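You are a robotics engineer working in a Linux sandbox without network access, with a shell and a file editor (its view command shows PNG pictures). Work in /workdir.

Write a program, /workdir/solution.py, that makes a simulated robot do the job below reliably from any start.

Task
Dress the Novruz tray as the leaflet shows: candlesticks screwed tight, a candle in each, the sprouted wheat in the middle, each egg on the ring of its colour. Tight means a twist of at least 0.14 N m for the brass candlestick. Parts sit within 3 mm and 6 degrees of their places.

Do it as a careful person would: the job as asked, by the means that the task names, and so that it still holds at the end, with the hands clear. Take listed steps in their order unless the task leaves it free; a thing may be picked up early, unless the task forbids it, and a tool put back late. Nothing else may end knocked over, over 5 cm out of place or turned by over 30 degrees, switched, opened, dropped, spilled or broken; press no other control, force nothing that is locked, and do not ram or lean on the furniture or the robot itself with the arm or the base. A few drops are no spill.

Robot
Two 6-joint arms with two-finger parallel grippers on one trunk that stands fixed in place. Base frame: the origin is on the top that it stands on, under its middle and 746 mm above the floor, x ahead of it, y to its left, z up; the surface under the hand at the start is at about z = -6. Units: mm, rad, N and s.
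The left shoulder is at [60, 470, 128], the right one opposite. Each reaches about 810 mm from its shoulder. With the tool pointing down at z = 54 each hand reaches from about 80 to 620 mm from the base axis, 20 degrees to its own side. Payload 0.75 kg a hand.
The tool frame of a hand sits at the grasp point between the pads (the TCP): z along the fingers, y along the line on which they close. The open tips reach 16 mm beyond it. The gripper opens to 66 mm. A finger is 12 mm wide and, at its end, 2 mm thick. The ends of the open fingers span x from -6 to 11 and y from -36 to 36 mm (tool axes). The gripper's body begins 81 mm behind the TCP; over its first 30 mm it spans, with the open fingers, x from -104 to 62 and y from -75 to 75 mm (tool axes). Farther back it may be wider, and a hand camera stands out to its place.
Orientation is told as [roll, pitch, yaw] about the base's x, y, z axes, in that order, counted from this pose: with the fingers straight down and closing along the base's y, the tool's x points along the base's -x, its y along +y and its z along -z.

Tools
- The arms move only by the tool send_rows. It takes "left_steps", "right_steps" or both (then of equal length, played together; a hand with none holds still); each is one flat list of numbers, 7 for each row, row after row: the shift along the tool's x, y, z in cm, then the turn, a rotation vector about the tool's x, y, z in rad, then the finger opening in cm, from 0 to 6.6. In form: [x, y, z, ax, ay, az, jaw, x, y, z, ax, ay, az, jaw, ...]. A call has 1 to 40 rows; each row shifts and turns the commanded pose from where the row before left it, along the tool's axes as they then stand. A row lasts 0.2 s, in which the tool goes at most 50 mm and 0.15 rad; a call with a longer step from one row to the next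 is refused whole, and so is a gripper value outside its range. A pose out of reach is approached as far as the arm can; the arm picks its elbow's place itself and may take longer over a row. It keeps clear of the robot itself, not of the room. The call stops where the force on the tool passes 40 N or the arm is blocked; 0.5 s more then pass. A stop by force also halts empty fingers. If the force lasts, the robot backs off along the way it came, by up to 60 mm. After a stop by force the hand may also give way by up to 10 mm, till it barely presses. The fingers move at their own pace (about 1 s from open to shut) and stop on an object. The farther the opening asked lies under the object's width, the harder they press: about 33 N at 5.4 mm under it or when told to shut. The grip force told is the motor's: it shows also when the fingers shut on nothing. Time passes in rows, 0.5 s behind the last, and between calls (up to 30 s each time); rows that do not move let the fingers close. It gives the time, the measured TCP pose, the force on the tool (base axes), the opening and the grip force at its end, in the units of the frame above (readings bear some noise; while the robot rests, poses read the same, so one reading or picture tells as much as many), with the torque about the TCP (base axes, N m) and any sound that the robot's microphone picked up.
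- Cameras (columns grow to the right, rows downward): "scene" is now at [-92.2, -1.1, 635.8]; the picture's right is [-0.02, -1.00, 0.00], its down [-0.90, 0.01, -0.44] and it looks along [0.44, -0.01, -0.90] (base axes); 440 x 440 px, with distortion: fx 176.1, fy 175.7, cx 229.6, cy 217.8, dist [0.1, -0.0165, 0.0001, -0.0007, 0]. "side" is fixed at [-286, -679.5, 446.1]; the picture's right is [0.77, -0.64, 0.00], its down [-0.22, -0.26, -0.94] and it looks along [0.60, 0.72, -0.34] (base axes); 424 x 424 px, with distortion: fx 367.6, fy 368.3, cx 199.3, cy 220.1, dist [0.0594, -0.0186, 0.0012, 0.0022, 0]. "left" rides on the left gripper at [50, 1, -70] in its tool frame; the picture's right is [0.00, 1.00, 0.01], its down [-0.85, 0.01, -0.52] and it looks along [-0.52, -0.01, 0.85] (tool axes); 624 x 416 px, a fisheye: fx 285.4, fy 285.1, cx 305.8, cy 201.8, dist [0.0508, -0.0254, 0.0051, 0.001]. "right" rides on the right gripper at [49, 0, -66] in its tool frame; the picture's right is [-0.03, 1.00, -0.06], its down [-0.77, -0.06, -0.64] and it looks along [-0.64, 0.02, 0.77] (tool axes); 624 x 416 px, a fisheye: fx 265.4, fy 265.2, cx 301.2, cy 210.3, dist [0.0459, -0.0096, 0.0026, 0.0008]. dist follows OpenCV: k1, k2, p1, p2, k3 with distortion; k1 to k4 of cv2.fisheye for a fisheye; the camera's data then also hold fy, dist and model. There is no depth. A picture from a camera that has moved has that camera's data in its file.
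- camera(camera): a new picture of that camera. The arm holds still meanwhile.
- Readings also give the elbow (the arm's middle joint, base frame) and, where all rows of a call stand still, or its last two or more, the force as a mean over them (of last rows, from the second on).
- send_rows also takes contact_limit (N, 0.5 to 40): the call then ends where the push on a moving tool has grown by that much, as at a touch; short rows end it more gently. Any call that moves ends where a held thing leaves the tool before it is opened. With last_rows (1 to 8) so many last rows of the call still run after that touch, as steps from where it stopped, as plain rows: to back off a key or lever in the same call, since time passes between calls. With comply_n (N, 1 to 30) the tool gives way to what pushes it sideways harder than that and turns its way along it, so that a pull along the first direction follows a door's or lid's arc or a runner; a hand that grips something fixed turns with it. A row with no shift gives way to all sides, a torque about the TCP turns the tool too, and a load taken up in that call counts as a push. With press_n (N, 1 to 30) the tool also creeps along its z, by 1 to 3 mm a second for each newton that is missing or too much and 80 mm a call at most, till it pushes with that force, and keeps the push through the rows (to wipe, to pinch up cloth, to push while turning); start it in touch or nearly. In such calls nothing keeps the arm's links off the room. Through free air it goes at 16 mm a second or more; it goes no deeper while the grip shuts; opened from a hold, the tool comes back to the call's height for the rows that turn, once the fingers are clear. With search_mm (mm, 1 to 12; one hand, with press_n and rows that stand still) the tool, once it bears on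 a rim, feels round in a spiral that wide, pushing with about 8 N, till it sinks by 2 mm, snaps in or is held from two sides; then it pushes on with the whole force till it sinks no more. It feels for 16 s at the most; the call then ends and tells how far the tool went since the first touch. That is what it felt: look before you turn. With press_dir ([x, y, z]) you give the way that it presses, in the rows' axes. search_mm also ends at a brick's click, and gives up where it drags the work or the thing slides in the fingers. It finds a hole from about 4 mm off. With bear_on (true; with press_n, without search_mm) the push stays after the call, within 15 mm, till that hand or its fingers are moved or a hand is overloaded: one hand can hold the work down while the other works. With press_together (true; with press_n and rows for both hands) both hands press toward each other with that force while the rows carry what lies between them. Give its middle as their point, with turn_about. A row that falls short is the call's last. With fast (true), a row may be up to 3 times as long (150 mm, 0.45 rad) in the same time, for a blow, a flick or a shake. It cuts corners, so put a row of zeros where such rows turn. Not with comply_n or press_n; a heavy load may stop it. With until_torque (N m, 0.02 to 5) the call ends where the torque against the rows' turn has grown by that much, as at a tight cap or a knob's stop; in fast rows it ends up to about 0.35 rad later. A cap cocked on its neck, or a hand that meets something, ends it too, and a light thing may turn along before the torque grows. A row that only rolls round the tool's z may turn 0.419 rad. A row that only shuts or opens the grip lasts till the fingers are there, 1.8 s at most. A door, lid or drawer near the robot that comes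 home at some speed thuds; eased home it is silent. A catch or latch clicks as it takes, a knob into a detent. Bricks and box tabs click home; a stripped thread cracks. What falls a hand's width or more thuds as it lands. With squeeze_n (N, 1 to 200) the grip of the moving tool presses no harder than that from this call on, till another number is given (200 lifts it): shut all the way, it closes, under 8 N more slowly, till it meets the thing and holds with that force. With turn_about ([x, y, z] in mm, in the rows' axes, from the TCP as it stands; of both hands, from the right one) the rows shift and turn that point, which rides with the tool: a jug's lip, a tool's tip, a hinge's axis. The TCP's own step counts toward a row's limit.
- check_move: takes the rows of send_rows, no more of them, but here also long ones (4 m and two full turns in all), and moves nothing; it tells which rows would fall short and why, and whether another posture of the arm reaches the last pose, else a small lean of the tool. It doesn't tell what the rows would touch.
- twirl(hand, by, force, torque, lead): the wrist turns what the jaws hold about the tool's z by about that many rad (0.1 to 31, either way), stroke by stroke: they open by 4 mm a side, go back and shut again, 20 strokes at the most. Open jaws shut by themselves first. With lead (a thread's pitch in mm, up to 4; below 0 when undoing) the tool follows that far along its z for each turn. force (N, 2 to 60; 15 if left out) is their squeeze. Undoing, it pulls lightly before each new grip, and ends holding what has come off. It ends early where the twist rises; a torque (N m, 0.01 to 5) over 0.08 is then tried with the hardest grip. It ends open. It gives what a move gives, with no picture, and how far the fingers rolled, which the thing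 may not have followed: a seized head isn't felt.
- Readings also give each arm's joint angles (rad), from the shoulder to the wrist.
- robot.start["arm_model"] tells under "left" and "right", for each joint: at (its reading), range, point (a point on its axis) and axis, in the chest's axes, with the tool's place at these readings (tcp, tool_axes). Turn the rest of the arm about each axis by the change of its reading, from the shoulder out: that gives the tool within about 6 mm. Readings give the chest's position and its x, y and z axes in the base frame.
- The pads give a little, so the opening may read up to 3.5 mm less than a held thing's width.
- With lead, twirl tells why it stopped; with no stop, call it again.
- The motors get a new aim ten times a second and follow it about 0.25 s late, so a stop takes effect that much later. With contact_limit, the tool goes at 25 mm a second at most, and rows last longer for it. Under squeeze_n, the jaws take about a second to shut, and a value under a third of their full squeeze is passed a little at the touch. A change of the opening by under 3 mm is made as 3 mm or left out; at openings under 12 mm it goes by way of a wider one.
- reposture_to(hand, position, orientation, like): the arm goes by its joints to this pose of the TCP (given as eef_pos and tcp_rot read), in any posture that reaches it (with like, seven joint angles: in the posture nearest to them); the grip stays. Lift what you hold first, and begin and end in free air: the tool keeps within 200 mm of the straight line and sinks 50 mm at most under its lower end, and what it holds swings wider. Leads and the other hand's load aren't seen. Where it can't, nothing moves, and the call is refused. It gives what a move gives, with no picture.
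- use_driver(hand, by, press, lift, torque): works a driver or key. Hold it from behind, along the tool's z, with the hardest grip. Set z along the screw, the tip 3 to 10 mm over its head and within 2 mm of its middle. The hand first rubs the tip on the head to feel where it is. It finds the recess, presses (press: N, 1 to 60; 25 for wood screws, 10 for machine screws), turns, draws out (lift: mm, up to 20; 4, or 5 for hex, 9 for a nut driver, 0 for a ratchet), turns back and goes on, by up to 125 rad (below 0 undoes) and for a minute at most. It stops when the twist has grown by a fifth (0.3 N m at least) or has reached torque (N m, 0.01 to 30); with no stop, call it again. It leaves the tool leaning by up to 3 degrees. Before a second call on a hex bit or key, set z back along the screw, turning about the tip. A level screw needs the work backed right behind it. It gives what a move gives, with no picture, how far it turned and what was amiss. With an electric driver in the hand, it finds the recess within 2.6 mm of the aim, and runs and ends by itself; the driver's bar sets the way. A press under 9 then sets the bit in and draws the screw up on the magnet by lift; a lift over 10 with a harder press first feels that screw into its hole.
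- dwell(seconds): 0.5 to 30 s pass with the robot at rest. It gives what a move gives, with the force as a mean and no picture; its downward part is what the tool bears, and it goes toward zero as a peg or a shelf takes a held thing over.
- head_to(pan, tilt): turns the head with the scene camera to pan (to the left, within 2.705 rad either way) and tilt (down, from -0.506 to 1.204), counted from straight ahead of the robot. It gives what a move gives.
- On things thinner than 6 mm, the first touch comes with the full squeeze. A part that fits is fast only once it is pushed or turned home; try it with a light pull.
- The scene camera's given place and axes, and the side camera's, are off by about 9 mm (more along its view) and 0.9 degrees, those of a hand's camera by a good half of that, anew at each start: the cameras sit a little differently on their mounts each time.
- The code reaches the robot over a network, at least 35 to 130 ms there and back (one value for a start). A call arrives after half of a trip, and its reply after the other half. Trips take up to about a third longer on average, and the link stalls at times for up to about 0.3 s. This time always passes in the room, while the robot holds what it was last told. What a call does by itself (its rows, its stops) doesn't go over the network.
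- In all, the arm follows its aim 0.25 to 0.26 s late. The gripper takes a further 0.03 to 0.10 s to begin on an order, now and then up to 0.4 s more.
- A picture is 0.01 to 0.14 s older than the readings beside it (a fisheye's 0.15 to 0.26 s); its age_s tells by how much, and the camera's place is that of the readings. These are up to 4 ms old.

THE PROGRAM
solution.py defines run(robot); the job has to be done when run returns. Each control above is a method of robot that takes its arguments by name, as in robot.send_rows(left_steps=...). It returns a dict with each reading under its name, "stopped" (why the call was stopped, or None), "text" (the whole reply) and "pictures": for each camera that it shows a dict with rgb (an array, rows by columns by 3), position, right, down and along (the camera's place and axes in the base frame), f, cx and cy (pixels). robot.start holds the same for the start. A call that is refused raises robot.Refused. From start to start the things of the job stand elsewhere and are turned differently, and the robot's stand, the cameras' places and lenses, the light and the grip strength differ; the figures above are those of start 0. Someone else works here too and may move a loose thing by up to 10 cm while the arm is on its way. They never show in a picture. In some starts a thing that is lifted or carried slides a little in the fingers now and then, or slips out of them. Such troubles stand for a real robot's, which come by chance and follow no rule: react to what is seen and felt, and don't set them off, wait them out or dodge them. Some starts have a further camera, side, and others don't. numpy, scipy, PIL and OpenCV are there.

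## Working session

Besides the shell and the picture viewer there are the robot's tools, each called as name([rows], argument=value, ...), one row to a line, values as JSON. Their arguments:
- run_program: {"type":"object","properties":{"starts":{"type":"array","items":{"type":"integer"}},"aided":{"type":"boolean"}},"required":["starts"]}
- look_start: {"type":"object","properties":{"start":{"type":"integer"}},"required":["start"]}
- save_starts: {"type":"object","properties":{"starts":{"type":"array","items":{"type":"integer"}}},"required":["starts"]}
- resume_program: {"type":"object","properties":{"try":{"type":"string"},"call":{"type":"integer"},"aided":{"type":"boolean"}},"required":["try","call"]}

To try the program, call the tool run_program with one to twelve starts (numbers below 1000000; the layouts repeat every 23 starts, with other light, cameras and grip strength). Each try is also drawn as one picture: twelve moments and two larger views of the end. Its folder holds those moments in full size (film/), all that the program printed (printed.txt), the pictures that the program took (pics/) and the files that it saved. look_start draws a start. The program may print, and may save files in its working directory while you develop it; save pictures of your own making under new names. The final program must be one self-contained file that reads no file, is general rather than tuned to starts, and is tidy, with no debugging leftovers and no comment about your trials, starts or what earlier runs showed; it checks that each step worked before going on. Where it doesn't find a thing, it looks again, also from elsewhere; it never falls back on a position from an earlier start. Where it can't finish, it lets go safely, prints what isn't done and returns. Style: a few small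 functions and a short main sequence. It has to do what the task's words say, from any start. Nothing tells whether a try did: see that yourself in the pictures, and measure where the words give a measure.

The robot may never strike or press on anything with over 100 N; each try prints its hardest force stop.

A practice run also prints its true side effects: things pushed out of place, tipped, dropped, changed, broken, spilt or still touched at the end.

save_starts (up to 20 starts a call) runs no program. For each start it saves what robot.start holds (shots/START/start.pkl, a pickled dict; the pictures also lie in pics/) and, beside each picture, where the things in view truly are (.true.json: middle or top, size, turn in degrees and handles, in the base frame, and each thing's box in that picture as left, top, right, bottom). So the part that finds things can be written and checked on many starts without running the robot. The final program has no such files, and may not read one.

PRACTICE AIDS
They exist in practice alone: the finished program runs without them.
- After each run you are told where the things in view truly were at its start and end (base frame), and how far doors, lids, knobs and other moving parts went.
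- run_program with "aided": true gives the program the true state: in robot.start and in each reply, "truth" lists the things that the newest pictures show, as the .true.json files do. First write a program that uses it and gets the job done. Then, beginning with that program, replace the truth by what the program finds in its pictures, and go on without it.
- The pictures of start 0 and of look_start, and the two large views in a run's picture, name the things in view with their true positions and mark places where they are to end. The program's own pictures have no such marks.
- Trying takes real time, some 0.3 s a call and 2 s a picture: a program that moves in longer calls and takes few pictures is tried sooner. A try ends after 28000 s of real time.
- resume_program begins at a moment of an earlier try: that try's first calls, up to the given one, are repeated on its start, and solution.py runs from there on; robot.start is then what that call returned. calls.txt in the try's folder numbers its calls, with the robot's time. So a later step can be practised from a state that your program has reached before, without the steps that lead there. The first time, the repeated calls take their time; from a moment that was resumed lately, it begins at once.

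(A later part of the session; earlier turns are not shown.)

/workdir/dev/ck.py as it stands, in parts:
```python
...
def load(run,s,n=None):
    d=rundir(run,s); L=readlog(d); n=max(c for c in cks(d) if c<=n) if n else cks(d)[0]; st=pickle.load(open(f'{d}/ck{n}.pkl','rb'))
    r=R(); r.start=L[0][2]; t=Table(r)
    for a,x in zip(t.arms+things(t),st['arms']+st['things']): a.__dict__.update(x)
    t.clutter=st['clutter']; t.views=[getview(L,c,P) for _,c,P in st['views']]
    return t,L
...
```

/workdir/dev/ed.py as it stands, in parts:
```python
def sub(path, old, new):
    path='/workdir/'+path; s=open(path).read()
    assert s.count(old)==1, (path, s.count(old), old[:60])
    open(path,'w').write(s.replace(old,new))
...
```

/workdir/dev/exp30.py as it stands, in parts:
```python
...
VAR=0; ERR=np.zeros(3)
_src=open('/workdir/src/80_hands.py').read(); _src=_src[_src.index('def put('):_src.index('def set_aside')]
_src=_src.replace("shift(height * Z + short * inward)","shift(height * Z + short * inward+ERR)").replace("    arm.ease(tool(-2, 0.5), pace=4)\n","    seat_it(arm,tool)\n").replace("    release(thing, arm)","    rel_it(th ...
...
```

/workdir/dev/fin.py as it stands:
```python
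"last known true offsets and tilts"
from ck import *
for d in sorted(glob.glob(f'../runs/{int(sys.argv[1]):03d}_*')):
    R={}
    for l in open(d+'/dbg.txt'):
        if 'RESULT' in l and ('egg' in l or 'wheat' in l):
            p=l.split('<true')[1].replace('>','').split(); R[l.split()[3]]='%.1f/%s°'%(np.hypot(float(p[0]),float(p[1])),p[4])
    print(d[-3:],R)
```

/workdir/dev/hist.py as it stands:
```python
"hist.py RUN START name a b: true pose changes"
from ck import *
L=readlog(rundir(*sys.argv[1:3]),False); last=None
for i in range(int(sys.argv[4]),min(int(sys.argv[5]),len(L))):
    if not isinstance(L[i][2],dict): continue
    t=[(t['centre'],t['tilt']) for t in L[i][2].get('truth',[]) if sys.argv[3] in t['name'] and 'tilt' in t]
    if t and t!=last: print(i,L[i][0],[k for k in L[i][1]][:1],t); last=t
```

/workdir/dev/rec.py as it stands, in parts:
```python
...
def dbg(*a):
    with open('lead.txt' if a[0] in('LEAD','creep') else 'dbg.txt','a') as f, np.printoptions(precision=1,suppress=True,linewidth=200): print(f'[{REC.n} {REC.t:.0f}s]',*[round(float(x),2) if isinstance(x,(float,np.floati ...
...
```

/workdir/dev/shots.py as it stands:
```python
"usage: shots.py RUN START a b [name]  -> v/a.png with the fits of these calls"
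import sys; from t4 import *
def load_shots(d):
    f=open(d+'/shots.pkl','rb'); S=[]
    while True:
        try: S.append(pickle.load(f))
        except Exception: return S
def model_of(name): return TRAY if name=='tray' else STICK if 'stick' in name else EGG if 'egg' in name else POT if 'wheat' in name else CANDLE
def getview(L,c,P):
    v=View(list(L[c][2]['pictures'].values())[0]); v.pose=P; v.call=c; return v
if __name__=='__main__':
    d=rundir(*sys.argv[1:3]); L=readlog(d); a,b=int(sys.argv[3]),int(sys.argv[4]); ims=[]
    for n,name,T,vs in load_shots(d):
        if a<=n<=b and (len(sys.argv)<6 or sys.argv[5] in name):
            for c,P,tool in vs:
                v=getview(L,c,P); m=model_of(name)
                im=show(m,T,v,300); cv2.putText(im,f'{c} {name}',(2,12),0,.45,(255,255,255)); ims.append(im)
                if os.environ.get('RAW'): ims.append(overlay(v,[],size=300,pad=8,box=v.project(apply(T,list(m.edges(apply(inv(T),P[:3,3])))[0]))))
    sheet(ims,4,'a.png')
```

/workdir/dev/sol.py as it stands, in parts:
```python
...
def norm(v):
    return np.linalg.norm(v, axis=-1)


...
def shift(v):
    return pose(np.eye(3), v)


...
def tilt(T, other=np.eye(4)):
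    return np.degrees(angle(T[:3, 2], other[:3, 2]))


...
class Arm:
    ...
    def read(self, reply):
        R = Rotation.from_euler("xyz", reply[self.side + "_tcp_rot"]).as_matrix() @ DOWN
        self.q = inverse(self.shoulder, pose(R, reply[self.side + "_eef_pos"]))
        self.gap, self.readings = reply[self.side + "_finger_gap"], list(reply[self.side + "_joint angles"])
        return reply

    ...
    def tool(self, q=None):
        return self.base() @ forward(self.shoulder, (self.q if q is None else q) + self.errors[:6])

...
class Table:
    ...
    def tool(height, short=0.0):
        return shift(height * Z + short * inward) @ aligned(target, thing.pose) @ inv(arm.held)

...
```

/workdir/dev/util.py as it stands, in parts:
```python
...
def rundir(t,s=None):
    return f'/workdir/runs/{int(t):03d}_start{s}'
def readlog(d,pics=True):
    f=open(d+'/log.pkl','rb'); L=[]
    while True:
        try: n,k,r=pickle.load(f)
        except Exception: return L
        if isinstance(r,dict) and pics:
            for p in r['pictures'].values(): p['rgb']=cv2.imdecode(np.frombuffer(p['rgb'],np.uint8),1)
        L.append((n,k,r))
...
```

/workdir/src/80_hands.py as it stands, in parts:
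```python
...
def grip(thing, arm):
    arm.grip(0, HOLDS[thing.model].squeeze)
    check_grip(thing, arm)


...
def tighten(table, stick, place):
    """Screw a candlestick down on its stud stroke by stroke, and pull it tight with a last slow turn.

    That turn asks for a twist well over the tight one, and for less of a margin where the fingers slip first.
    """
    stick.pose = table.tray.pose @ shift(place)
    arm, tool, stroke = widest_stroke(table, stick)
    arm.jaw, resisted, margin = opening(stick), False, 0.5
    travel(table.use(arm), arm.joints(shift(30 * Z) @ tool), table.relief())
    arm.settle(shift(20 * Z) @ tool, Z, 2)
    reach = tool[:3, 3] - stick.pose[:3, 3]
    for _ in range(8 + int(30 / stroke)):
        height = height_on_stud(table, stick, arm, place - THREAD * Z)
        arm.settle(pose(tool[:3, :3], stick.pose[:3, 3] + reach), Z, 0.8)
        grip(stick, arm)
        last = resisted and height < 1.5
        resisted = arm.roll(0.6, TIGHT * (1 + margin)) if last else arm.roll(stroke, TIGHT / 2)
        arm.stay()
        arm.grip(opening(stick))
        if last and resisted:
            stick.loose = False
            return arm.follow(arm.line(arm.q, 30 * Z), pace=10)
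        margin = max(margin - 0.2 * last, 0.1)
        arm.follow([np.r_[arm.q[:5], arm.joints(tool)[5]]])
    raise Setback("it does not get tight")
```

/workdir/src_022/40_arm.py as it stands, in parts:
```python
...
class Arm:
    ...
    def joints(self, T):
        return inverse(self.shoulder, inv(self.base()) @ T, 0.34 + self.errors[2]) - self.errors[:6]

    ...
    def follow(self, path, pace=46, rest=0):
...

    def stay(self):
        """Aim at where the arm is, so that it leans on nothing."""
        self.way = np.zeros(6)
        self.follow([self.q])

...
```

View /workdir/v/a.png

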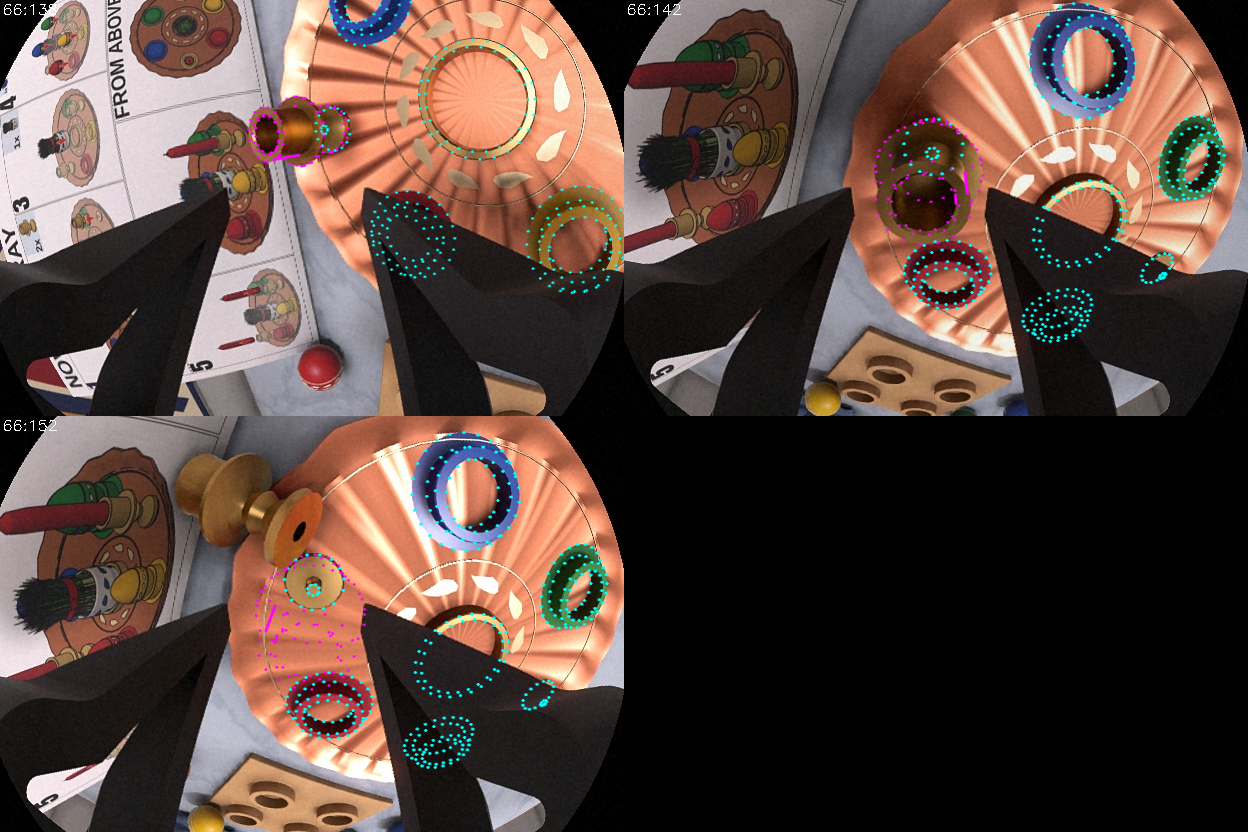

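```bash
cd /workdir/dev; cat > t68.py <<'E'
from ck import *
np.set_printoptions(precision=1,suppress=True,linewidth=200)
t,L=load(22,66,140); arm=t.arms[1]
for n in (143,144,145,146,147,148,149):
    arm.read(L[n][2]); T=arm.tool(); print(n,T[:3,3],np.degrees(T[:2,2]),arm.q*1000,L[n][2]['right_force'])
for d in sorted(glob.glob('../runs/022_*')):
    s=int(d.split('start')[1]); t,L=load(22,s); o=[]
    for l in open(d+'/dbg.txt'):
        if '] roll' in l:
            n=int(l[1:].split()[0]); arm=t.arms['right_steps' in L[n][1]]; arm.read(L[n-1][2]); A=arm.tool(); arm.read(L[n][2]); B=arm.tool()
            if 180-tilt(A)>1.5: print(s,n,l.split()[3],'lean %.1f'%(180-tilt(A)),'elbow %.2f'%arm.q[2],(B-A)[:3,3],[(x['centre'],x['tilt']) for x in L[n][2]['truth'] if 'stick' in x['name'] and norm(x['centre']-B[:3,3])<50])
E
python3 t68.py; grep "^\[14[3-8] " ../runs/022_start66/lead.txt
```

```text
143 [441.  -26.6  62.2] [1.7 2. ] [  864.4  1116.2   453.6     7.9  1509.5 -1304.1] [14.8, 19.4, 1.1]
144 [439.8 -24.8  63.9] [2.  2.4] [  868.   1109.9   460.1     7.7  1502.  -1300.4] [15.6, 17.7, -0.2]
145 [441.3 -26.1  64.3] [2.1 2.6] [  864.5  1102.    474.1     8.3  1490.6 -1300.9] [14.4, 17.1, 0.0]
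146 [439.9 -27.4  66. ] [1.6 2.3] [  863.8  1103.5   465.4    11.3  1508.4 -1301.7] [-6.5, -6.8, 0.0]
147 [445.6 -30.4  70.2] [2.4 2.6] [ 855.3 1094.8  468.3    5.  1500.9 1192.2] [0.9, -1.6, -0.8]
148 [445.  -31.3  70.3] [2.2 2.3] [ 855.5 1095.6  466.1    3.7 1508.2 1192.6] [-10.6, -12.3, -4.8]
149 [446.2 -30.2  74. ] [2.5 2.6] [ 855.2 1096.8  451.9    3.5 1513.6 1192.2] [4.0, 5.4, 2.4]
66 147 2.5 lean 2.8 elbow 0.47 [ 5.7 -3.   4.3] [([447.0, -27.0, 42.0], 5)]
66 237 2.5 lean 2.9 elbow 0.48 [-0.1 -1.6  0.8] [([441.0, -26.0, 38.0], 0)]
66 244 2.5 lean 3.1 elbow 0.50 [-0.2 -1.7  0.6] [([442.0, -28.0, 37.0], 0)]
66 254 2.5 lean 2.7 elbow 0.50 [-0.4  0.5 -0.4] [([442.0, -28.0, 36.0], 0)]
66 263 2.5 lean 2.8 elbow 0.50 [-0.8  0.5 -0.2] [([442.0, -28.0, 36.0], 0)]
66 270 2.5 lean 2.9 elbow 0.51 [-0.4 -1.2  1.1] [([442.0, -30.0, 36.0], 0)]
66 278 2.5 lean 3.1 elbow 0.54 [ 0.2 -2.9  0.7] [([443.0, -34.0, 35.0], 0)]
66 290 2.5 lean 2.6 elbow 0.55 [ 3.7 -0.3 -0.1] [([443.0, -34.0, 34.0], 0)]
66 300 0.6 lean 2.8 elbow 0.55 [ 0.  -0.5 -0.2] [([443.0, -34.0, 34.0], 0)]
[143 250s] LEAD right 7 864.4 1116.2 453.6 7.9 1509.5 -1304.1 -4.5 -50.6 12.1 4.2 -12.6 0.1 2.0 -7.9 10.1 -0.8 -8.1 3.7 -1.0 -1.0 1.0 1.0 -1.0 -1.0
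[144 252s] LEAD right 4 868.0 1109.9 460.1 7.7 1502.0 -1300.4 3.7 -49.0 11.7 3.9 -10.0 3.6 -1.6 -1.6 3.6 -0.6 -0.6 -0.1 1.0 -1.0 1.0 1.0 -1.0 1.0
[145 253s] LEAD right 4 864.5 1102.0 474.1 8.3 1490.6 -1300.9 -4.3 -42.0 -0.1 2.8 1.1 4.1 2.0 6.3 -10.4 -1.3 10.8 0.5 -1.0 -1.0 1.0 1.0 -1.0 1.0
[148 264s] LEAD right 1 855.5 1095.6 466.1 3.7 1508.2 1192.6 -0.0 -29.7 1.9 1.7 -7.8 1.0 -0.2 -0.8 2.2 1.3 -7.3 -0.4 0.0 0.0 0.0 0.0 0.0 0.0
```

```bash
cd /workdir; python3 - <<'E'
import sys; sys.path.insert(0,'dev')
from ed import *
sub('src/40_arm.py','''    def stay(self):
        """Aim at where the arm is, so that it leans on nothing."""
        self.way = np.zeros(6)
        self.follow([self.q])''','''    def stay(self, sink=0.0):
        """Aim at where the arm is, or sink mm lower, so that it neither pulls nor leans on anything."""
        self.way = np.zeros(6)
        self.follow([self.joints(shift(-sink * Z) @ self.tool()) if sink else self.q])''')
sub('src/80_hands.py','''        grip(stick, arm)
''','''        grip(stick, arm)
        arm.stay(1.2)
''')
E
dev/build.sh; echo 2600 > dev/limit.txt
```

```text
(no output)
```

run_program(starts=[74,76,84,70,71,72,80,78], aided=true)

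```text
start 74: the program ran to its end; ended at 2735 s after 1252 calls; force stops 0; side effects: kh egg green on the floor; picture: runs/024_start74/film.png
truly, at the start (base frame, mm): copper novruz tray middle [243.0, 14.0, 1.0], turned 2.0 degrees; green dyed egg middle [179.0, 275.0, 22.0], turned -16.0 degrees; blue dyed egg middle [163.0, 218.0, 13.0], turned 147.0 degrees; yellow dyed egg middle [204.0, 448.0, 13.0], turned 149.0 degrees; red dyed egg middle [349.0, 151.0, 13.0], turned 126.0 degrees; red novruz candle middle [387.0, -187.0, 66.0], turned -41.0 degrees; red novruz candle middle [392.0, -251.0, 66.0], turned -54.0 degrees; pot of sprouted wheat middle [414.0, -334.0, 53.0], turned -85.0 degrees; brass candlestick middle [317.0, -272.0, 21.0], turned 64.0 degrees; brass candlestick middle [235.0, -335.0, 18.0], turned -142.0 degrees; candle board middle [328.0, -251.0, 9.0], turned -85.0 degrees; egg stand middle [256.0, 292.0, 1.0], turned -71.0 degrees; leaflet middle [558.0, -26.0, 123.0], turned -94.0 degrees; yellow t-shirt middle [439.0, -501.0, 26.0], its own corners (two of the hem, then the upper outer ends) [[436.0, -420.0, -8.0], [461.0, -494.0, -8.0], [343.0, -527.0, -9.0], [506.0, -433.0, -7.0]], the middle of its top edge [396.0, -597.0, -8.0], 17% lying open; tin of metal polish middle [688.0, -387.0, 22.0], turned -73.0 degrees; blue jeans middle [331.0, 552.0, 25.0], its own corners (two of the hem, then the upper outer ends) [[495.0, 622.0, 14.0], [347.0, 654.0, 16.0], [241.0, 643.0, -7.0], [304.0, 552.0, -3.0]], the middle of its top edge [244.0, 559.0, -8.0], 24% lying open
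truly, at the end (base frame, mm): copper novruz tray middle [242.0, 13.0, 1.0], turned 2.0 degrees; green dyed egg middle [-677.0, -604.0, -727.0], turned 149.0 degrees; blue dyed egg middle [186.0, 92.0, 32.0], turned 77.0 degrees; yellow dyed egg middle [299.0, -65.0, 31.0], turned -118.0 degrees; red dyed egg middle [192.0, -69.0, 31.0], turned 32.0 degrees; red novruz candle middle [387.0, -187.0, 66.0], turned -41.0 degrees; red novruz candle middle [392.0, -251.0, 66.0], turned -54.0 degrees; pot of sprouted wheat middle [242.0, 13.0, 53.0], turned -53.0 degrees; brass candlestick middle [345.0, 17.0, 32.0], turned -115.0 degrees; brass candlestick middle [140.0, 9.0, 32.0], turned 18.0 degrees; egg stand middle [256.0, 292.0, 1.0], turned -71.0 degrees; yellow t-shirt middle [439.0, -501.0, 26.0], its own corners (two of the hem, then the upper outer ends) [[436.0, -420.0, -8.0], [461.0, -494.0, -8.0], [343.0, -527.0, -9.0], [506.0, -433.0, -7.0]], the middle of its top edge [396.0, -597.0, -8.0], 17% lying open; leaflet middle [558.0, -26.0, 123.0], turned -94.0 degrees; candle board middle [328.0, -251.0, 9.0], turned -85.0 degrees; spool of red ribbon middle [599.0, -553.0, 23.0], turned -26.0 degrees; blue jeans middle [331.0, 552.0, 25.0], its own corners (two of the hem, then the upper outer ends) [[495.0, 622.0, 14.0], [347.0, 654.0, 16.0], [241.0, 643.0, -7.0], [304.0, 552.0, -3.0]], the middle of its top edge [244.0, 559.0, -8.0], 24% lying open

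start 76: the program ran to its end; ended at 1325 s after 608 calls; force stops 0; side effects: none; picture: runs/024_start76/film.png
truly, at the start (base frame, mm): copper novruz tray middle [292.0, 87.0, 7.0], turned -84.0 degrees; green dyed egg middle [206.0, 437.0, 17.0], turned 151.0 degrees; blue dyed egg middle [231.0, 245.0, 17.0], turned -171.0 degrees; yellow dyed egg middle [363.0, 385.0, 34.0], turned 78.0 degrees; red dyed egg middle [418.0, 297.0, 18.0], turned -56.0 degrees; red novruz candle middle [333.0, -162.0, 65.0], turned -62.0 degrees; red novruz candle middle [298.0, -230.0, 65.0], turned 139.0 degrees; pot of sprouted wheat middle [340.0, -297.0, 53.0], turned 25.0 degrees; brass candlestick middle [156.0, -252.0, 17.0], turned 103.0 degrees; brass candlestick middle [272.0, -188.0, 25.0], turned -113.0 degrees; candle board middle [268.0, -204.0, 14.0], turned -99.0 degrees; egg stand middle [322.0, 351.0, 7.0], turned -96.0 degrees; leaflet middle [559.0, 51.0, 130.0], turned -92.0 degrees; tin of metal polish middle [571.0, -364.0, 27.0], turned -104.0 degrees; blue jeans middle [431.0, 584.0, 32.0], its own corners (two of the hem, then the upper outer ends) [[604.0, 624.0, 22.0], [465.0, 683.0, 24.0], [359.0, 691.0, 0.0], [404.0, 590.0, 4.0]], the middle of its top edge [347.0, 608.0, -1.0], 24% lying open; yellow t-shirt middle [342.0, -469.0, 33.0], its own corners (two of the hem, then the upper outer ends) [[354.0, -390.0, -1.0], [366.0, -467.0, -1.0], [243.0, -477.0, -1.0], [420.0, -416.0, 1.0]], the middle of its top edge [282.0, -556.0, -1.0], 17% lying open
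truly, at the end (base frame, mm): copper novruz tray middle [292.0, 87.0, 7.0], turned -84.0 degrees; green dyed egg middle [206.0, 437.0, 17.0], turned 151.0 degrees; blue dyed egg middle [231.0, 245.0, 17.0], turned -171.0 degrees; yellow dyed egg middle [363.0, 385.0, 34.0], turned 78.0 degrees; red dyed egg middle [418.0, 297.0, 18.0], turned -56.0 degrees; red novruz candle middle [333.0, -162.0, 65.0], turned -62.0 degrees; red novruz candle middle [298.0, -230.0, 65.0], turned 139.0 degrees; pot of sprouted wheat middle [340.0, -297.0, 53.0], turned 25.0 degrees; brass candlestick middle [156.0, -252.0, 17.0], turned 103.0 degrees; brass candlestick middle [283.0, 178.0, 34.0], turned -44.0 degrees; leaflet middle [612.0, 44.0, 130.0], turned -95.0 degrees; yellow t-shirt middle [342.0, -469.0, 33.0], its own corners (two of the hem, then the upper outer ends) [[354.0, -390.0, -1.0], [366.0, -467.0, -1.0], [243.0, -477.0, -1.0], [420.0, -416.0, 1.0]], the middle of its top edge [282.0, -556.0, -1.0], 17% lying open; spool of red ribbon middle [498.0, -472.0, 35.0], turned -63.0 degrees; tin of metal polish middle [571.0, -364.0, 27.0], turned -104.0 degrees; egg stand middle [322.0, 351.0, 7.0], turned -96.0 degrees; candle board middle [268.0, -204.0, 14.0], turned -99.0 degrees

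start 84: the program ran to its end; ended at 1393 s after 825 calls; force stops 0; side effects: none; picture: runs/024_start84/film.png
truly, at the start (base frame, mm): copper novruz tray middle [266.0, 1.0, 8.0], turned -98.0 degrees; green dyed egg middle [72.0, 196.0, 18.0], turned 64.0 degrees; blue dyed egg middle [373.0, 337.0, 18.0], turned -151.0 degrees; yellow dyed egg middle [203.0, 389.0, 18.0], turned 68.0 degrees; red dyed egg middle [384.0, 152.0, 19.0], turned 144.0 degrees; red novruz candle middle [343.0, -244.0, 66.0], turned -91.0 degrees; red novruz candle middle [369.0, -279.0, 66.0], turned -14.0 degrees; pot of sprouted wheat middle [234.0, -366.0, 54.0], turned 120.0 degrees; brass candlestick middle [178.0, -200.0, 18.0], turned 102.0 degrees; brass candlestick middle [401.0, -225.0, 18.0], turned -7.0 degrees; leaflet middle [503.0, 61.0, 131.0], turned -87.0 degrees; egg stand middle [231.0, 259.0, 8.0], turned -75.0 degrees; candle board middle [295.0, -305.0, 15.0], turned -81.0 degrees; blue jeans middle [298.0, 502.0, 33.0], its own corners (two of the hem, then the upper outer ends) [[460.0, 574.0, 22.0], [313.0, 605.0, 24.0], [206.0, 592.0, 1.0], [270.0, 501.0, 5.0]], the middle of its top edge [211.0, 509.0, 0.0], 24% lying open
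truly, at the end (base frame, mm): copper novruz tray middle [266.0, 1.0, 8.0], turned -98.0 degrees; green dyed egg middle [330.0, -56.0, 35.0], turned -158.0 degrees; blue dyed egg middle [343.0, 38.0, 35.0], turned -128.0 degrees; yellow dyed egg middle [188.0, -36.0, 35.0], turned 17.0 degrees; red dyed egg middle [201.0, 58.0, 36.0], turned -143.0 degrees; red novruz candle middle [253.0, -90.0, 101.0], turned -71.0 degrees; red novruz candle middle [278.0, 91.0, 101.0], turned -82.0 degrees; pot of sprouted wheat middle [265.0, 0.0, 54.0], turned -148.0 degrees; brass candlestick middle [278.0, 91.0, 35.0], turned -134.0 degrees; brass candlestick middle [253.0, -90.0, 35.0], turned 155.0 degrees; blue jeans middle [298.0, 502.0, 33.0], its own corners (two of the hem, then the upper outer ends) [[460.0, 574.0, 22.0], [313.0, 605.0, 24.0], [206.0, 592.0, 1.0], [270.0, 501.0, 5.0]], the middle of its top edge [211.0, 509.0, 0.0], 24% lying open; yellow t-shirt middle [414.0, -550.0, 34.0], its own corners (two of the hem, then the upper outer ends) [[410.0, -469.0, 0.0], [436.0, -542.0, 0.0], [318.0, -576.0, 0.0], [480.0, -482.0, 1.0]], the middle of its top edge [371.0, -646.0, 0.0], 17% lying open; candle board middle [294.0, -305.0, 15.0], turned -81.0 degrees; egg stand middle [229.0, 260.0, 8.0], turned -75.0 degrees; spool of red ribbon middle [625.0, -604.0, 32.0], turned -92.0 degrees; tin of metal polish middle [648.0, -437.0, 30.0], turned -120.0 degrees

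start 70: the program ran to its end; ended at 1388 s after 782 calls; force stops 0; side effects: none; picture: runs/024_start70/film.png
truly, at the start (base frame, mm): copper novruz tray middle [274.0, 70.0, 8.0], turned -92.0 degrees; green dyed egg middle [295.0, 336.0, 27.0], turned 40.0 degrees; blue dyed egg middle [196.0, 287.0, 19.0], turned 90.0 degrees; yellow dyed egg middle [377.0, 413.0, 18.0], turned 50.0 degrees; red dyed egg middle [379.0, 187.0, 19.0], turned 137.0 degrees; red novruz candle middle [410.0, -169.0, 66.0], turned -66.0 degrees; red novruz candle middle [416.0, -226.0, 66.0], turned -6.0 degrees; pot of sprouted wheat middle [439.0, -271.0, 54.0], turned 107.0 degrees; brass candlestick middle [306.0, -120.0, 17.0], turned 123.0 degrees; brass candlestick middle [371.0, -223.0, 26.0], turned -6.0 degrees; candle board middle [358.0, -227.0, 15.0], turned -84.0 degrees; leaflet middle [589.0, 27.0, 131.0], turned -88.0 degrees; egg stand middle [291.0, 321.0, 8.0], turned -80.0 degrees; yellow t-shirt middle [452.0, -472.0, 34.0], its own corners (two of the hem, then the upper outer ends) [[448.0, -391.0, 0.0], [474.0, -465.0, 0.0], [355.0, -498.0, -1.0], [518.0, -405.0, 1.0]], the middle of its top edge [408.0, -568.0, 0.0], 17% lying open
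truly, at the end (base frame, mm): copper novruz tray middle [267.0, 64.0, 8.0], turned -97.0 degrees; green dyed egg middle [332.0, 8.0, 35.0], turned 140.0 degrees; blue dyed egg middle [344.0, 103.0, 36.0], turned 32.0 degrees; yellow dyed egg middle [190.0, 25.0, 36.0], turned 108.0 degrees; red dyed egg middle [201.0, 120.0, 35.0], turned -41.0 degrees; red novruz candle middle [255.0, -27.0, 102.0], turned -43.0 degrees; red novruz candle middle [278.0, 155.0, 102.0], turned -29.0 degrees; pot of sprouted wheat middle [267.0, 64.0, 54.0], turned 111.0 degrees; brass candlestick middle [278.0, 155.0, 35.0], turned 46.0 degrees; brass candlestick middle [255.0, -27.0, 35.0], turned 90.0 degrees; blue jeans middle [345.0, 580.0, 33.0], its own corners (two of the hem, then the upper outer ends) [[508.0, 651.0, 22.0], [361.0, 683.0, 24.0], [254.0, 672.0, 1.0], [317.0, 580.0, 5.0]], the middle of its top edge [258.0, 588.0, 0.0], 24% lying open; yellow t-shirt middle [452.0, -472.0, 34.0], its own corners (two of the hem, then the upper outer ends) [[448.0, -391.0, 0.0], [474.0, -465.0, 0.0], [355.0, -498.0, -1.0], [518.0, -405.0, 1.0]], the middle of its top edge [408.0, -568.0, 0.0], 17% lying open; egg stand middle [290.0, 321.0, 8.0], turned -80.0 degrees; candle board middle [357.0, -227.0, 15.0], turned -84.0 degrees; spool of red ribbon middle [644.0, -503.0, 34.0], turned -38.0 degrees

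start 71: the program ran to its end; ended at 1256 s after 743 calls; force stops 0; side effects: none; picture: runs/024_start71/film.png
truly, at the start (base frame, mm): copper novruz tray middle [295.0, -30.0, 6.0], turned 109.0 degrees; green dyed egg middle [160.0, 297.0, 17.0], turned -135.0 degrees; blue dyed egg middle [390.0, 250.0, 17.0], turned -68.0 degrees; yellow dyed egg middle [316.0, 369.0, 17.0], turned 95.0 degrees; red dyed egg middle [352.0, 111.0, 17.0], turned -39.0 degrees; red novruz candle middle [385.0, -207.0, 65.0], turned -108.0 degrees; red novruz candle middle [390.0, -265.0, 65.0], turned 77.0 degrees; pot of sprouted wheat middle [308.0, -288.0, 53.0], turned -5.0 degrees; brass candlestick middle [320.0, -202.0, 24.0], turned 32.0 degrees; brass candlestick middle [286.0, -398.0, 16.0], turned -18.0 degrees; candle board middle [331.0, -265.0, 13.0], turned -85.0 degrees; egg stand middle [286.0, 254.0, 6.0], turned -86.0 degrees; leaflet middle [554.0, 36.0, 129.0], turned -85.0 degrees; blue jeans middle [358.0, 514.0, 31.0], its own corners (two of the hem, then the upper outer ends) [[523.0, 581.0, 20.0], [376.0, 616.0, 22.0], [270.0, 608.0, -1.0], [330.0, 515.0, 3.0]], the middle of its top edge [271.0, 524.0, -2.0], 24% lying open; yellow t-shirt middle [438.0, -541.0, 32.0], its own corners (two of the hem, then the upper outer ends) [[437.0, -460.0, -2.0], [461.0, -534.0, -2.0], [341.0, -564.0, -3.0], [507.0, -475.0, -1.0]], the middle of its top edge [392.0, -636.0, -2.0], 17% lying open
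truly, at the end (base frame, mm): copper novruz tray middle [296.0, -30.0, 6.0], turned 110.0 degrees; green dyed egg middle [211.0, -8.0, 33.0], turned -100.0 degrees; blue dyed egg middle [243.0, -100.0, 33.0], turned -160.0 degrees; yellow dyed egg middle [348.0, 40.0, 33.0], turned -40.0 degrees; red dyed egg middle [380.0, -51.0, 33.0], turned -100.0 degrees; red novruz candle middle [265.0, 58.0, 101.0], turned -37.0 degrees; red novruz candle middle [327.0, -117.0, 101.0], turned 95.0 degrees; pot of sprouted wheat middle [296.0, -29.0, 53.0], turned 34.0 degrees; brass candlestick middle [327.0, -117.0, 34.0], turned -159.0 degrees; brass candlestick middle [264.0, 58.0, 34.0], turned -3.0 degrees; blue jeans middle [358.0, 514.0, 31.0], its own corners (two of the hem, then the upper outer ends) [[521.0, 578.0, 23.0], [376.0, 616.0, 23.0], [269.0, 608.0, -1.0], [330.0, 515.0, 3.0]], the middle of its top edge [271.0, 524.0, -2.0], 24% lying open; yellow t-shirt middle [438.0, -541.0, 32.0], its own corners (two of the hem, then the upper outer ends) [[437.0, -460.0, -2.0], [461.0, -534.0, -2.0], [341.0, -564.0, -3.0], [507.0, -475.0, -1.0]], the middle of its top edge [392.0, -636.0, -2.0], 17% lying open; candle board middle [328.0, -268.0, 13.0], turned -85.0 degrees; egg stand middle [285.0, 255.0, 6.0], turned -86.0 degrees

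start 72: the program ran to its end; ended at 1346 s after 722 calls; force stops 0; side effects: kid jeans was pushed out of place; kid jeans is still touched; picture: runs/024_start72/film.png
truly, at the start (base frame, mm): copper novruz tray middle [241.0, 30.0, 9.0], turned 179.0 degrees; green dyed egg middle [107.0, 291.0, 21.0], turned 30.0 degrees; blue dyed egg middle [321.0, 176.0, 21.0], turned -83.0 degrees; yellow dyed egg middle [386.0, 181.0, 21.0], turned -17.0 degrees; red dyed egg middle [372.0, 406.0, 21.0], turned 80.0 degrees; red novruz candle middle [338.0, -207.0, 74.0], turned 90.0 degrees; red novruz candle middle [334.0, -271.0, 74.0], turned -6.0 degrees; pot of sprouted wheat middle [252.0, -345.0, 60.0], turned -81.0 degrees; brass candlestick middle [236.0, -175.0, 28.0], turned -160.0 degrees; brass candlestick middle [282.0, -253.0, 28.0], turned -11.0 degrees; leaflet middle [544.0, -51.0, 131.0], turned -97.0 degrees; candle board middle [270.0, -261.0, 16.0], turned -94.0 degrees; egg stand middle [311.0, 294.0, 9.0], turned -87.0 degrees; blue jeans middle [421.0, 531.0, 32.0], its own corners (two of the hem, then the upper outer ends) [[594.0, 572.0, 22.0], [454.0, 629.0, 24.0], [347.0, 637.0, 1.0], [393.0, 536.0, 5.0]], the middle of its top edge [336.0, 554.0, 0.0], 24% lying open
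truly, at the end (base frame, mm): copper novruz tray middle [237.0, 37.0, 9.0], turned -177.0 degrees; green dyed egg middle [187.0, -46.0, 40.0], turned -78.0 degrees; blue dyed egg middle [294.0, -41.0, 39.0], turned -147.0 degrees; yellow dyed egg middle [180.0, 114.0, 39.0], turned 153.0 degrees; red dyed egg middle [286.0, 119.0, 40.0], turned 67.0 degrees; red novruz candle middle [339.0, 42.0, 113.0], turned 113.0 degrees; red novruz candle middle [135.0, 32.0, 113.0], turned 39.0 degrees; pot of sprouted wheat middle [237.0, 37.0, 60.0], turned -111.0 degrees; brass candlestick middle [339.0, 42.0, 39.0], turned -115.0 degrees; brass candlestick middle [135.0, 32.0, 39.0], turned -29.0 degrees; yellow t-shirt middle [342.0, -524.0, 34.0], its own corners (two of the hem, then the upper outer ends) [[353.0, -444.0, 0.0], [366.0, -521.0, 0.0], [243.0, -533.0, -1.0], [420.0, -469.0, 1.0]], the middle of its top edge [283.0, -611.0, 0.0], 17% lying open; blue jeans middle [314.0, 442.0, 14.0], its own corners (two of the hem, then the upper outer ends) [[595.0, 574.0, 11.0], [287.0, 444.0, 15.0], [235.0, 528.0, 22.0], [386.0, 521.0, 7.0]], the middle of its top edge [304.0, 526.0, 2.0], 43% lying open; egg stand middle [309.0, 294.0, 9.0], turned -88.0 degrees; candle board middle [268.0, -262.0, 16.0], turned -94.0 degrees; tin of metal polish middle [557.0, -442.0, 30.0], turned -67.0 degrees; spool of red ribbon middle [572.0, -591.0, 31.0], turned -100.0 degrees

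start 80: the program ran to its end; ended at 1166 s after 656 calls; force stops 0; side effects: none; picture: runs/024_start80/film.png
truly, at the start (base frame, mm): copper novruz tray middle [300.0, 12.0, 3.0], turned -103.0 degrees; green dyed egg middle [214.0, 360.0, 14.0], turned 135.0 degrees; blue dyed egg middle [244.0, 160.0, 15.0], turned -55.0 degrees; yellow dyed egg middle [486.0, 283.0, 14.0], turned -168.0 degrees; red dyed egg middle [323.0, 204.0, 23.0], turned -2.0 degrees; red novruz candle middle [380.0, -215.0, 66.0], turned 93.0 degrees; red novruz candle middle [368.0, -252.0, 66.0], turned 55.0 degrees; pot of sprouted wheat middle [390.0, -341.0, 52.0], turned -60.0 degrees; brass candlestick middle [424.0, -183.0, 15.0], turned 1.0 degrees; brass candlestick middle [318.0, -358.0, 22.0], turned -38.0 degrees; candle board middle [323.0, -276.0, 10.0], turned -85.0 degrees; leaflet middle [592.0, 78.0, 125.0], turned -93.0 degrees; egg stand middle [313.0, 289.0, 3.0], turned -101.0 degrees; yellow t-shirt middle [402.0, -536.0, 28.0], its own corners (two of the hem, then the upper outer ends) [[408.0, -455.0, -6.0], [425.0, -531.0, -6.0], [304.0, -551.0, -6.0], [476.0, -476.0, -4.0]], the middle of its top edge [348.0, -627.0, -6.0], 17% lying open
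truly, at the end (base frame, mm): copper novruz tray middle [300.0, 12.0, 3.0], turned -103.0 degrees; green dyed egg middle [363.0, -56.0, 32.0], turned -43.0 degrees; blue dyed egg middle [386.0, 45.0, 32.0], turned -103.0 degrees; yellow dyed egg middle [213.0, -21.0, 32.0], turned 77.0 degrees; red dyed egg middle [236.0, 79.0, 33.0], turned -167.0 degrees; red novruz candle middle [278.0, -84.0, 104.0], turned 110.0 degrees; red novruz candle middle [321.0, 108.0, 104.0], turned 44.0 degrees; pot of sprouted wheat middle [300.0, 12.0, 53.0], turned -51.0 degrees; brass candlestick middle [322.0, 108.0, 33.0], turned 58.0 degrees; brass candlestick middle [278.0, -85.0, 33.0], turned 79.0 degrees; yellow t-shirt middle [402.0, -536.0, 28.0], its own corners (two of the hem, then the upper outer ends) [[408.0, -455.0, -6.0], [425.0, -531.0, -6.0], [304.0, -551.0, -6.0], [476.0, -476.0, -4.0]], the middle of its top edge [348.0, -627.0, -6.0], 17% lying open; blue jeans middle [415.0, 522.0, 27.0], its own corners (two of the hem, then the upper outer ends) [[585.0, 574.0, 17.0], [442.0, 622.0, 19.0], [335.0, 623.0, -5.0], [388.0, 525.0, -1.0]], the middle of its top edge [329.0, 539.0, -6.0], 24% lying open; egg stand middle [313.0, 289.0, 3.0], turned -101.0 degrees; candle board middle [322.0, -277.0, 10.0], turned -85.0 degrees; tin of metal polish middle [590.0, -456.0, 21.0], turned -77.0 degrees; spool of red ribbon middle [638.0, -553.0, 27.0], turned -124.0 degrees

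start 78: the program ran to its end; ended at 1202 s after 683 calls; force stops 0; side effects: none; picture: runs/024_start78/film.png
truly, at the start (base frame, mm): copper novruz tray middle [316.0, 18.0, 9.0], turned 159.0 degrees; green dyed egg middle [233.0, 476.0, 21.0], turned -62.0 degrees; blue dyed egg middle [279.0, 294.0, 30.0], turned -86.0 degrees; yellow dyed egg middle [562.0, 333.0, 21.0], turned 143.0 degrees; red dyed egg middle [416.0, 213.0, 30.0], turned -158.0 degrees; red novruz candle middle [383.0, -239.0, 74.0], turned -164.0 degrees; red novruz candle middle [366.0, -300.0, 74.0], turned -20.0 degrees; pot of sprouted wheat middle [208.0, -346.0, 60.0], turned 50.0 degrees; brass candlestick middle [320.0, -231.0, 29.0], turned -13.0 degrees; brass candlestick middle [322.0, -374.0, 29.0], turned -174.0 degrees; candle board middle [306.0, -279.0, 17.0], turned -105.0 degrees; egg stand middle [355.0, 299.0, 9.0], turned -92.0 degrees; leaflet middle [608.0, 84.0, 131.0], turned -99.0 degrees
truly, at the end (base frame, mm): copper novruz tray middle [315.0, 14.0, 9.0], turned 157.0 degrees; green dyed egg middle [236.0, -38.0, 40.0], turned 113.0 degrees; blue dyed egg middle [333.0, -79.0, 40.0], turned -158.0 degrees; yellow dyed egg middle [297.0, 107.0, 39.0], turned 70.0 degrees; red dyed egg middle [394.0, 67.0, 40.0], turned 115.0 degrees; red novruz candle middle [409.0, -25.0, 113.0], turned -146.0 degrees; red novruz candle middle [222.0, 54.0, 113.0], turned 17.0 degrees; pot of sprouted wheat middle [316.0, 14.0, 60.0], turned -52.0 degrees; brass candlestick middle [408.0, -25.0, 39.0], turned 91.0 degrees; brass candlestick middle [222.0, 53.0, 39.0], turned 82.0 degrees; yellow t-shirt middle [365.0, -532.0, 34.0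], its own corners (two of the hem, then the upper outer ends) [[378.0, -453.0, 0.0], [388.0, -530.0, 0.0], [265.0, -538.0, 0.0], [444.0, -480.0, 2.0]], the middle of its top edge [302.0, -618.0, 0.0], 17% lying open; blue jeans middle [477.0, 520.0, 33.0], its own corners (two of the hem, then the upper outer ends) [[651.0, 555.0, 23.0], [513.0, 617.0, 25.0], [407.0, 628.0, 1.0], [450.0, 525.0, 5.0]], the middle of its top edge [393.0, 545.0, 0.0], 24% lying open; egg stand middle [355.0, 299.0, 9.0], turned -92.0 degrees; candle board middle [306.0, -279.0, 17.0], turned -106.0 degrees; spool of red ribbon middle [521.0, -587.0, 33.0], turned -68.0 degrees; tin of metal polish middle [630.0, -485.0, 31.0], turned -98.0 degrees
```

```bash
cd /workdir/dev; python3 fin.py 24; grep -n "SETBACK\|CUT" ../runs/024_*/dbg.txt | cut -c12-130; cat ../runs/024_*/printed.txt | head
```

```text
t70 {'sprouted': '0.0/0°', 'green': '0.5/0°', 'yellow': '0.2/1°', 'blue': '0.2/1°', 'red': '0.7/1°'}
t71 {'sprouted': '1.0/0°', 'blue': '1.3/0°', 'red': '1.0/0°', 'green': '1.3/0°', 'yellow': '0.5/0°'}
t72 {'sprouted': '0.0/0°', 'blue': '1.2/0°', 'green': '1.3/3°', 'red': '0.3/1°', 'yellow': '0.3/0°'}
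t74 {'sprouted': '0.0/0°', 'red': '0.6/0°', 'yellow': '0.9/0°', 'blue': '0.7/2°'}
t76 {}
t78 {'sprouted': '1.0/0°', 'blue': '0.5/1°', 'green': '0.4/0°', 'red': '1.0/2°', 'yellow': '0.5/1°'}
t80 {'sprouted': '0.0/0°', 'green': '0.8/0°', 'yellow': '0.2/0°', 'blue': '0.9/0°', 'red': '0.7/1°'}
t84 {'sprouted': '1.4/0°', 'green': '0.1/0°', 'yellow': '0.9/0°', 'blue': '0.1/0°', 'red': '1.1/5°'}
_start70/dbg.txt:306:[328 666s] SETBACK candlestick stopped in row 10 (right hand): the held thing left the tool; the c
_start72/dbg.txt:286:[299 634s] SETBACK candlestick stopped in row 40 (left hand): the held thing left the tool; the co
_start74/dbg.txt:601:[639 1272s] SETBACK green egg it is nowhere to be seen
_start74/dbg.txt:670:[745 1526s] SETBACK green egg it is nowhere to be seen
_start74/dbg.txt:738:[846 1774s] SETBACK green egg it is nowhere to be seen
_start74/dbg.txt:811:[956 2032s] SETBACK green egg it is nowhere to be seen
_start74/dbg.txt:874:[1052 2259s] SETBACK green egg it is nowhere to be seen
_start74/dbg.txt:948:[1160 2513s] SETBACK green egg it is nowhere to be seen
_start74/dbg.txt:1009:[1252 2735s] SETBACK green egg it is nowhere to be seen
_start74/dbg.txt:1010:[1252 2735s] CUT
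_start76/dbg.txt:333:[423 873s] SETBACK candlestick it is nowhere to be seen
_start76/dbg.txt:355:[448 928s] SETBACK candlestick it is not held as meant
_start76/dbg.txt:370:[464 970s] SETBACK candlestick it has been moved
_start76/dbg.txt:398:[502 1074s] SETBACK candlestick it has been moved
_start76/dbg.txt:408:[512 1100s] SETBACK candlestick it has been moved
_start76/dbg.txt:433:[545 1176s] SETBACK candlestick it has been moved
_start76/dbg.txt:444:[555 1202s] SETBACK candlestick it has been moved
_start76/dbg.txt:482:[608 1324s] SETBACK candlestick it has been moved
_start76/dbg.txt:483:[608 1324s] CUT
_start84/dbg.txt:676:[724 1238s] SETBACK candle it has been moved
```

```bash
cd /workdir/dev; python3 hist.py 24 74 "green dyed" 0 700 | head -30; grep "plan\|RESULT" ../runs/024_start74/dbg.txt | cut -c1-130; tail -n1 -q ../runs/024*/dbg.txt; uptime; echo; python3 - <<'E'
from ck import *
L=readlog(rundir(24,72),False); last=None
for i,l in enumerate(L):
    t=[t['centre'] for t in l[2].get('truth',[]) if 'jeans' in t['name']]
    if t and (last is None or norm(np.subtract(t[0],last))>4): print(i,l[0],list(l[1])[:1],t,l[2].get('left_eef_pos'),l[2].get('left_finger_gap')); last=t[0]
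E
grep "plan" ../runs/024_start72/dbg.txt | cut -c1-130
```

```text
0 start [] [([179.0, 275.0, 22.0], 85)]
507 send_rows ['left_steps'] [([179.0, 276.0, 22.0], 86)]
508 send_rows ['left_steps'] [([48.0, 268.0, 15.0], 81)]
509 camera ['camera'] [([33.0, 272.0, 14.0], 90)]
510 send_rows ['left_steps'] [([-489.0, -741.0, -725.0], 71)]
511 camera ['camera'] [([-494.0, -734.0, -725.0], 71)]
512 send_rows ['left_steps'] [([-579.0, -655.0, -726.0], 87)]
513 camera ['camera'] [([-580.0, -655.0, -726.0], 89)]
514 send_rows ['left_steps'] [([-619.0, -631.0, -726.0], 90)]
515 send_rows ['left_steps'] [([-602.0, -644.0, -726.0], 94)]
516 send_rows ['left_steps'] [([-634.0, -620.0, -726.0], 93)]
517 send_rows ['left_steps'] [([-674.0, -602.0, -726.0], 93)]
518 send_rows ['left_steps'] [([-677.0, -604.0, -727.0], 101)]
[71 130s] plan candlestick right lean -36.0 pick 1.02 total 1.14 to 0 0.0
[108 190s] RESULT candlestick [-0.4 -0.2  0.8] 0.69 <true -0.6 -0.6 0.2 tilt 0>
[171 351s] RESULT candlestick [ 0.4  0.3 -4. ] 0.49 <true 0.4 -0.6 -3.8 tilt 0>
[177 362s] plan candlestick right lean -63.0 pick 0.47 total 1.34 to 0 0.0
[210 406s] RESULT candlestick [ 0.1 -0.2  0.3] 0.2 <true 0.6 -0.4 0.2 tilt 0>
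[282 591s] RESULT candlestick [ 0.1 -0.2 -3.3] 0.03 <true 0.6 -0.4 -3.8 tilt 0>
[288 606s] plan sprouted wheat right lean -18.0 pick 0.07 total 0.12 to 0 0.0
[324 655s] RESULT sprouted wheat [-0.4 -0.5  0.4] 1.01 <true 0.0 0.0 0.5 tilt 0>
[329 667s] plan red egg left lean 99.0 pick 0.78 total 4.48 to [ 100.  -120.    12.3] 100.0
[361 720s] plan red egg right lean -63.0 pick 0.32 total 1.11 to 0 0.0
[393 774s] RESULT red egg [-0.4 -0.3 -0.4] 2.25 <true 0.6 0.0 -1.2 tilt 0>
[399 787s] plan yellow egg left lean 81.0 pick 2.72 total 9.49 to [380.  160.   12.2] 100.0
[428 835s] plan yellow egg left lean -36.0 pick 1.66 total 2.71 to 0 0.0
[460 900s] RESULT yellow egg [0.  1.2 1.6] 4.54 <true 0.8 0.3 -0.2 tilt 5>
[460 900s] plan yellow egg right lean -27.0 pick 0.1 total 0.27 to 0 0.0
[494 950s] RESULT yellow egg [ 0.6 -0.5  0.3] 0.74 <true 0.8 0.3 -1.2 tilt 0>
[499 964s] plan blue egg left lean -54.0 pick 2.13 total 2.69 to 0 0.0
[531 1015s] RESULT blue egg [ 0.4 -0.1  1.4] 1.87 <true 0.2 0.7 -0.2 tilt 2>
[782 1388s] cpu 121.97 MB 379
[743 1256s] cpu 128.65 MB 384
[722 1346s] cpu 122.18 MB 383
[1252 2735s] cpu 872.92 MB 375
[608 1324s] cpu 358.74 MB 396
[683 1202s] cpu 137.67 MB 385
[656 1166s] cpu 115.84 MB 386
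[825 1393s] cpu 134.01 MB 386
 13:15:25 up 10:42,  0 users,  load average: 0.05, 0.01, 0.04

0 start [] [[421.0, 531.0, 32.0]] [307.4, 175.5, 275.1] 65.9
494 send_rows ['left_steps'] [[421.0, 530.0, 28.0]] [265.8, 251.8, 79.8] 44.9
535 send_rows ['left_steps'] [[419.0, 527.0, 25.0]] [377.1, 405.5, 28.7] 58.6
539 send_rows ['left_steps'] [[314.0, 443.0, 16.0]] [108.4, 235.9, 52.4] 46.4
[69 128s] plan candlestick right lean -63.0 pick 0.91 total 1.77 to 0 0.0
[192 406s] plan candlestick right lean 90.0 pick 0.05 total 2.9 to [ 100.  -160.    18.5] 81.0
[220 451s] plan candlestick right lean -36.0 pick 0.14 total 0.25 to 0 0.0
[348 719s] plan sprouted wheat right lean -36.0 pick 0.16 total 0.32 to 0 0.0
[386 789s] plan blue egg left lean 99.0 pick 2.92 total 7.55 to [ 100.  -160.    20.3] 100.0
[417 837s] plan blue egg right lean -54.0 pick 1.13 total 1.69 to 0 0.0
[455 907s] plan green egg left lean -63.0 pick 0.44 total 3.17 to [268.8 251.2  39.1] 0.0
[486 954s] plan green egg left lean -27.0 pick 0.23 total 0.46 to 0 0.0
[529 1025s] plan red egg left lean 99.0 pick 0.24 total 4.14 to [100.  240.   20.3] 100.0
[560 1078s] plan red egg left lean -63.0 pick 0.11 total 1.77 to 0 0.0
[592 1137s] plan yellow egg left lean -63.0 pick 1.38 total 2.17 to 0 0.0
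[629 1195s] plan candle right lean -18.0 pick 0.08 total 0.15 to 0 0.0
[662 1246s] plan candle right lean -18.0 pick 0.07 total 0.14 to 0 0.0
```

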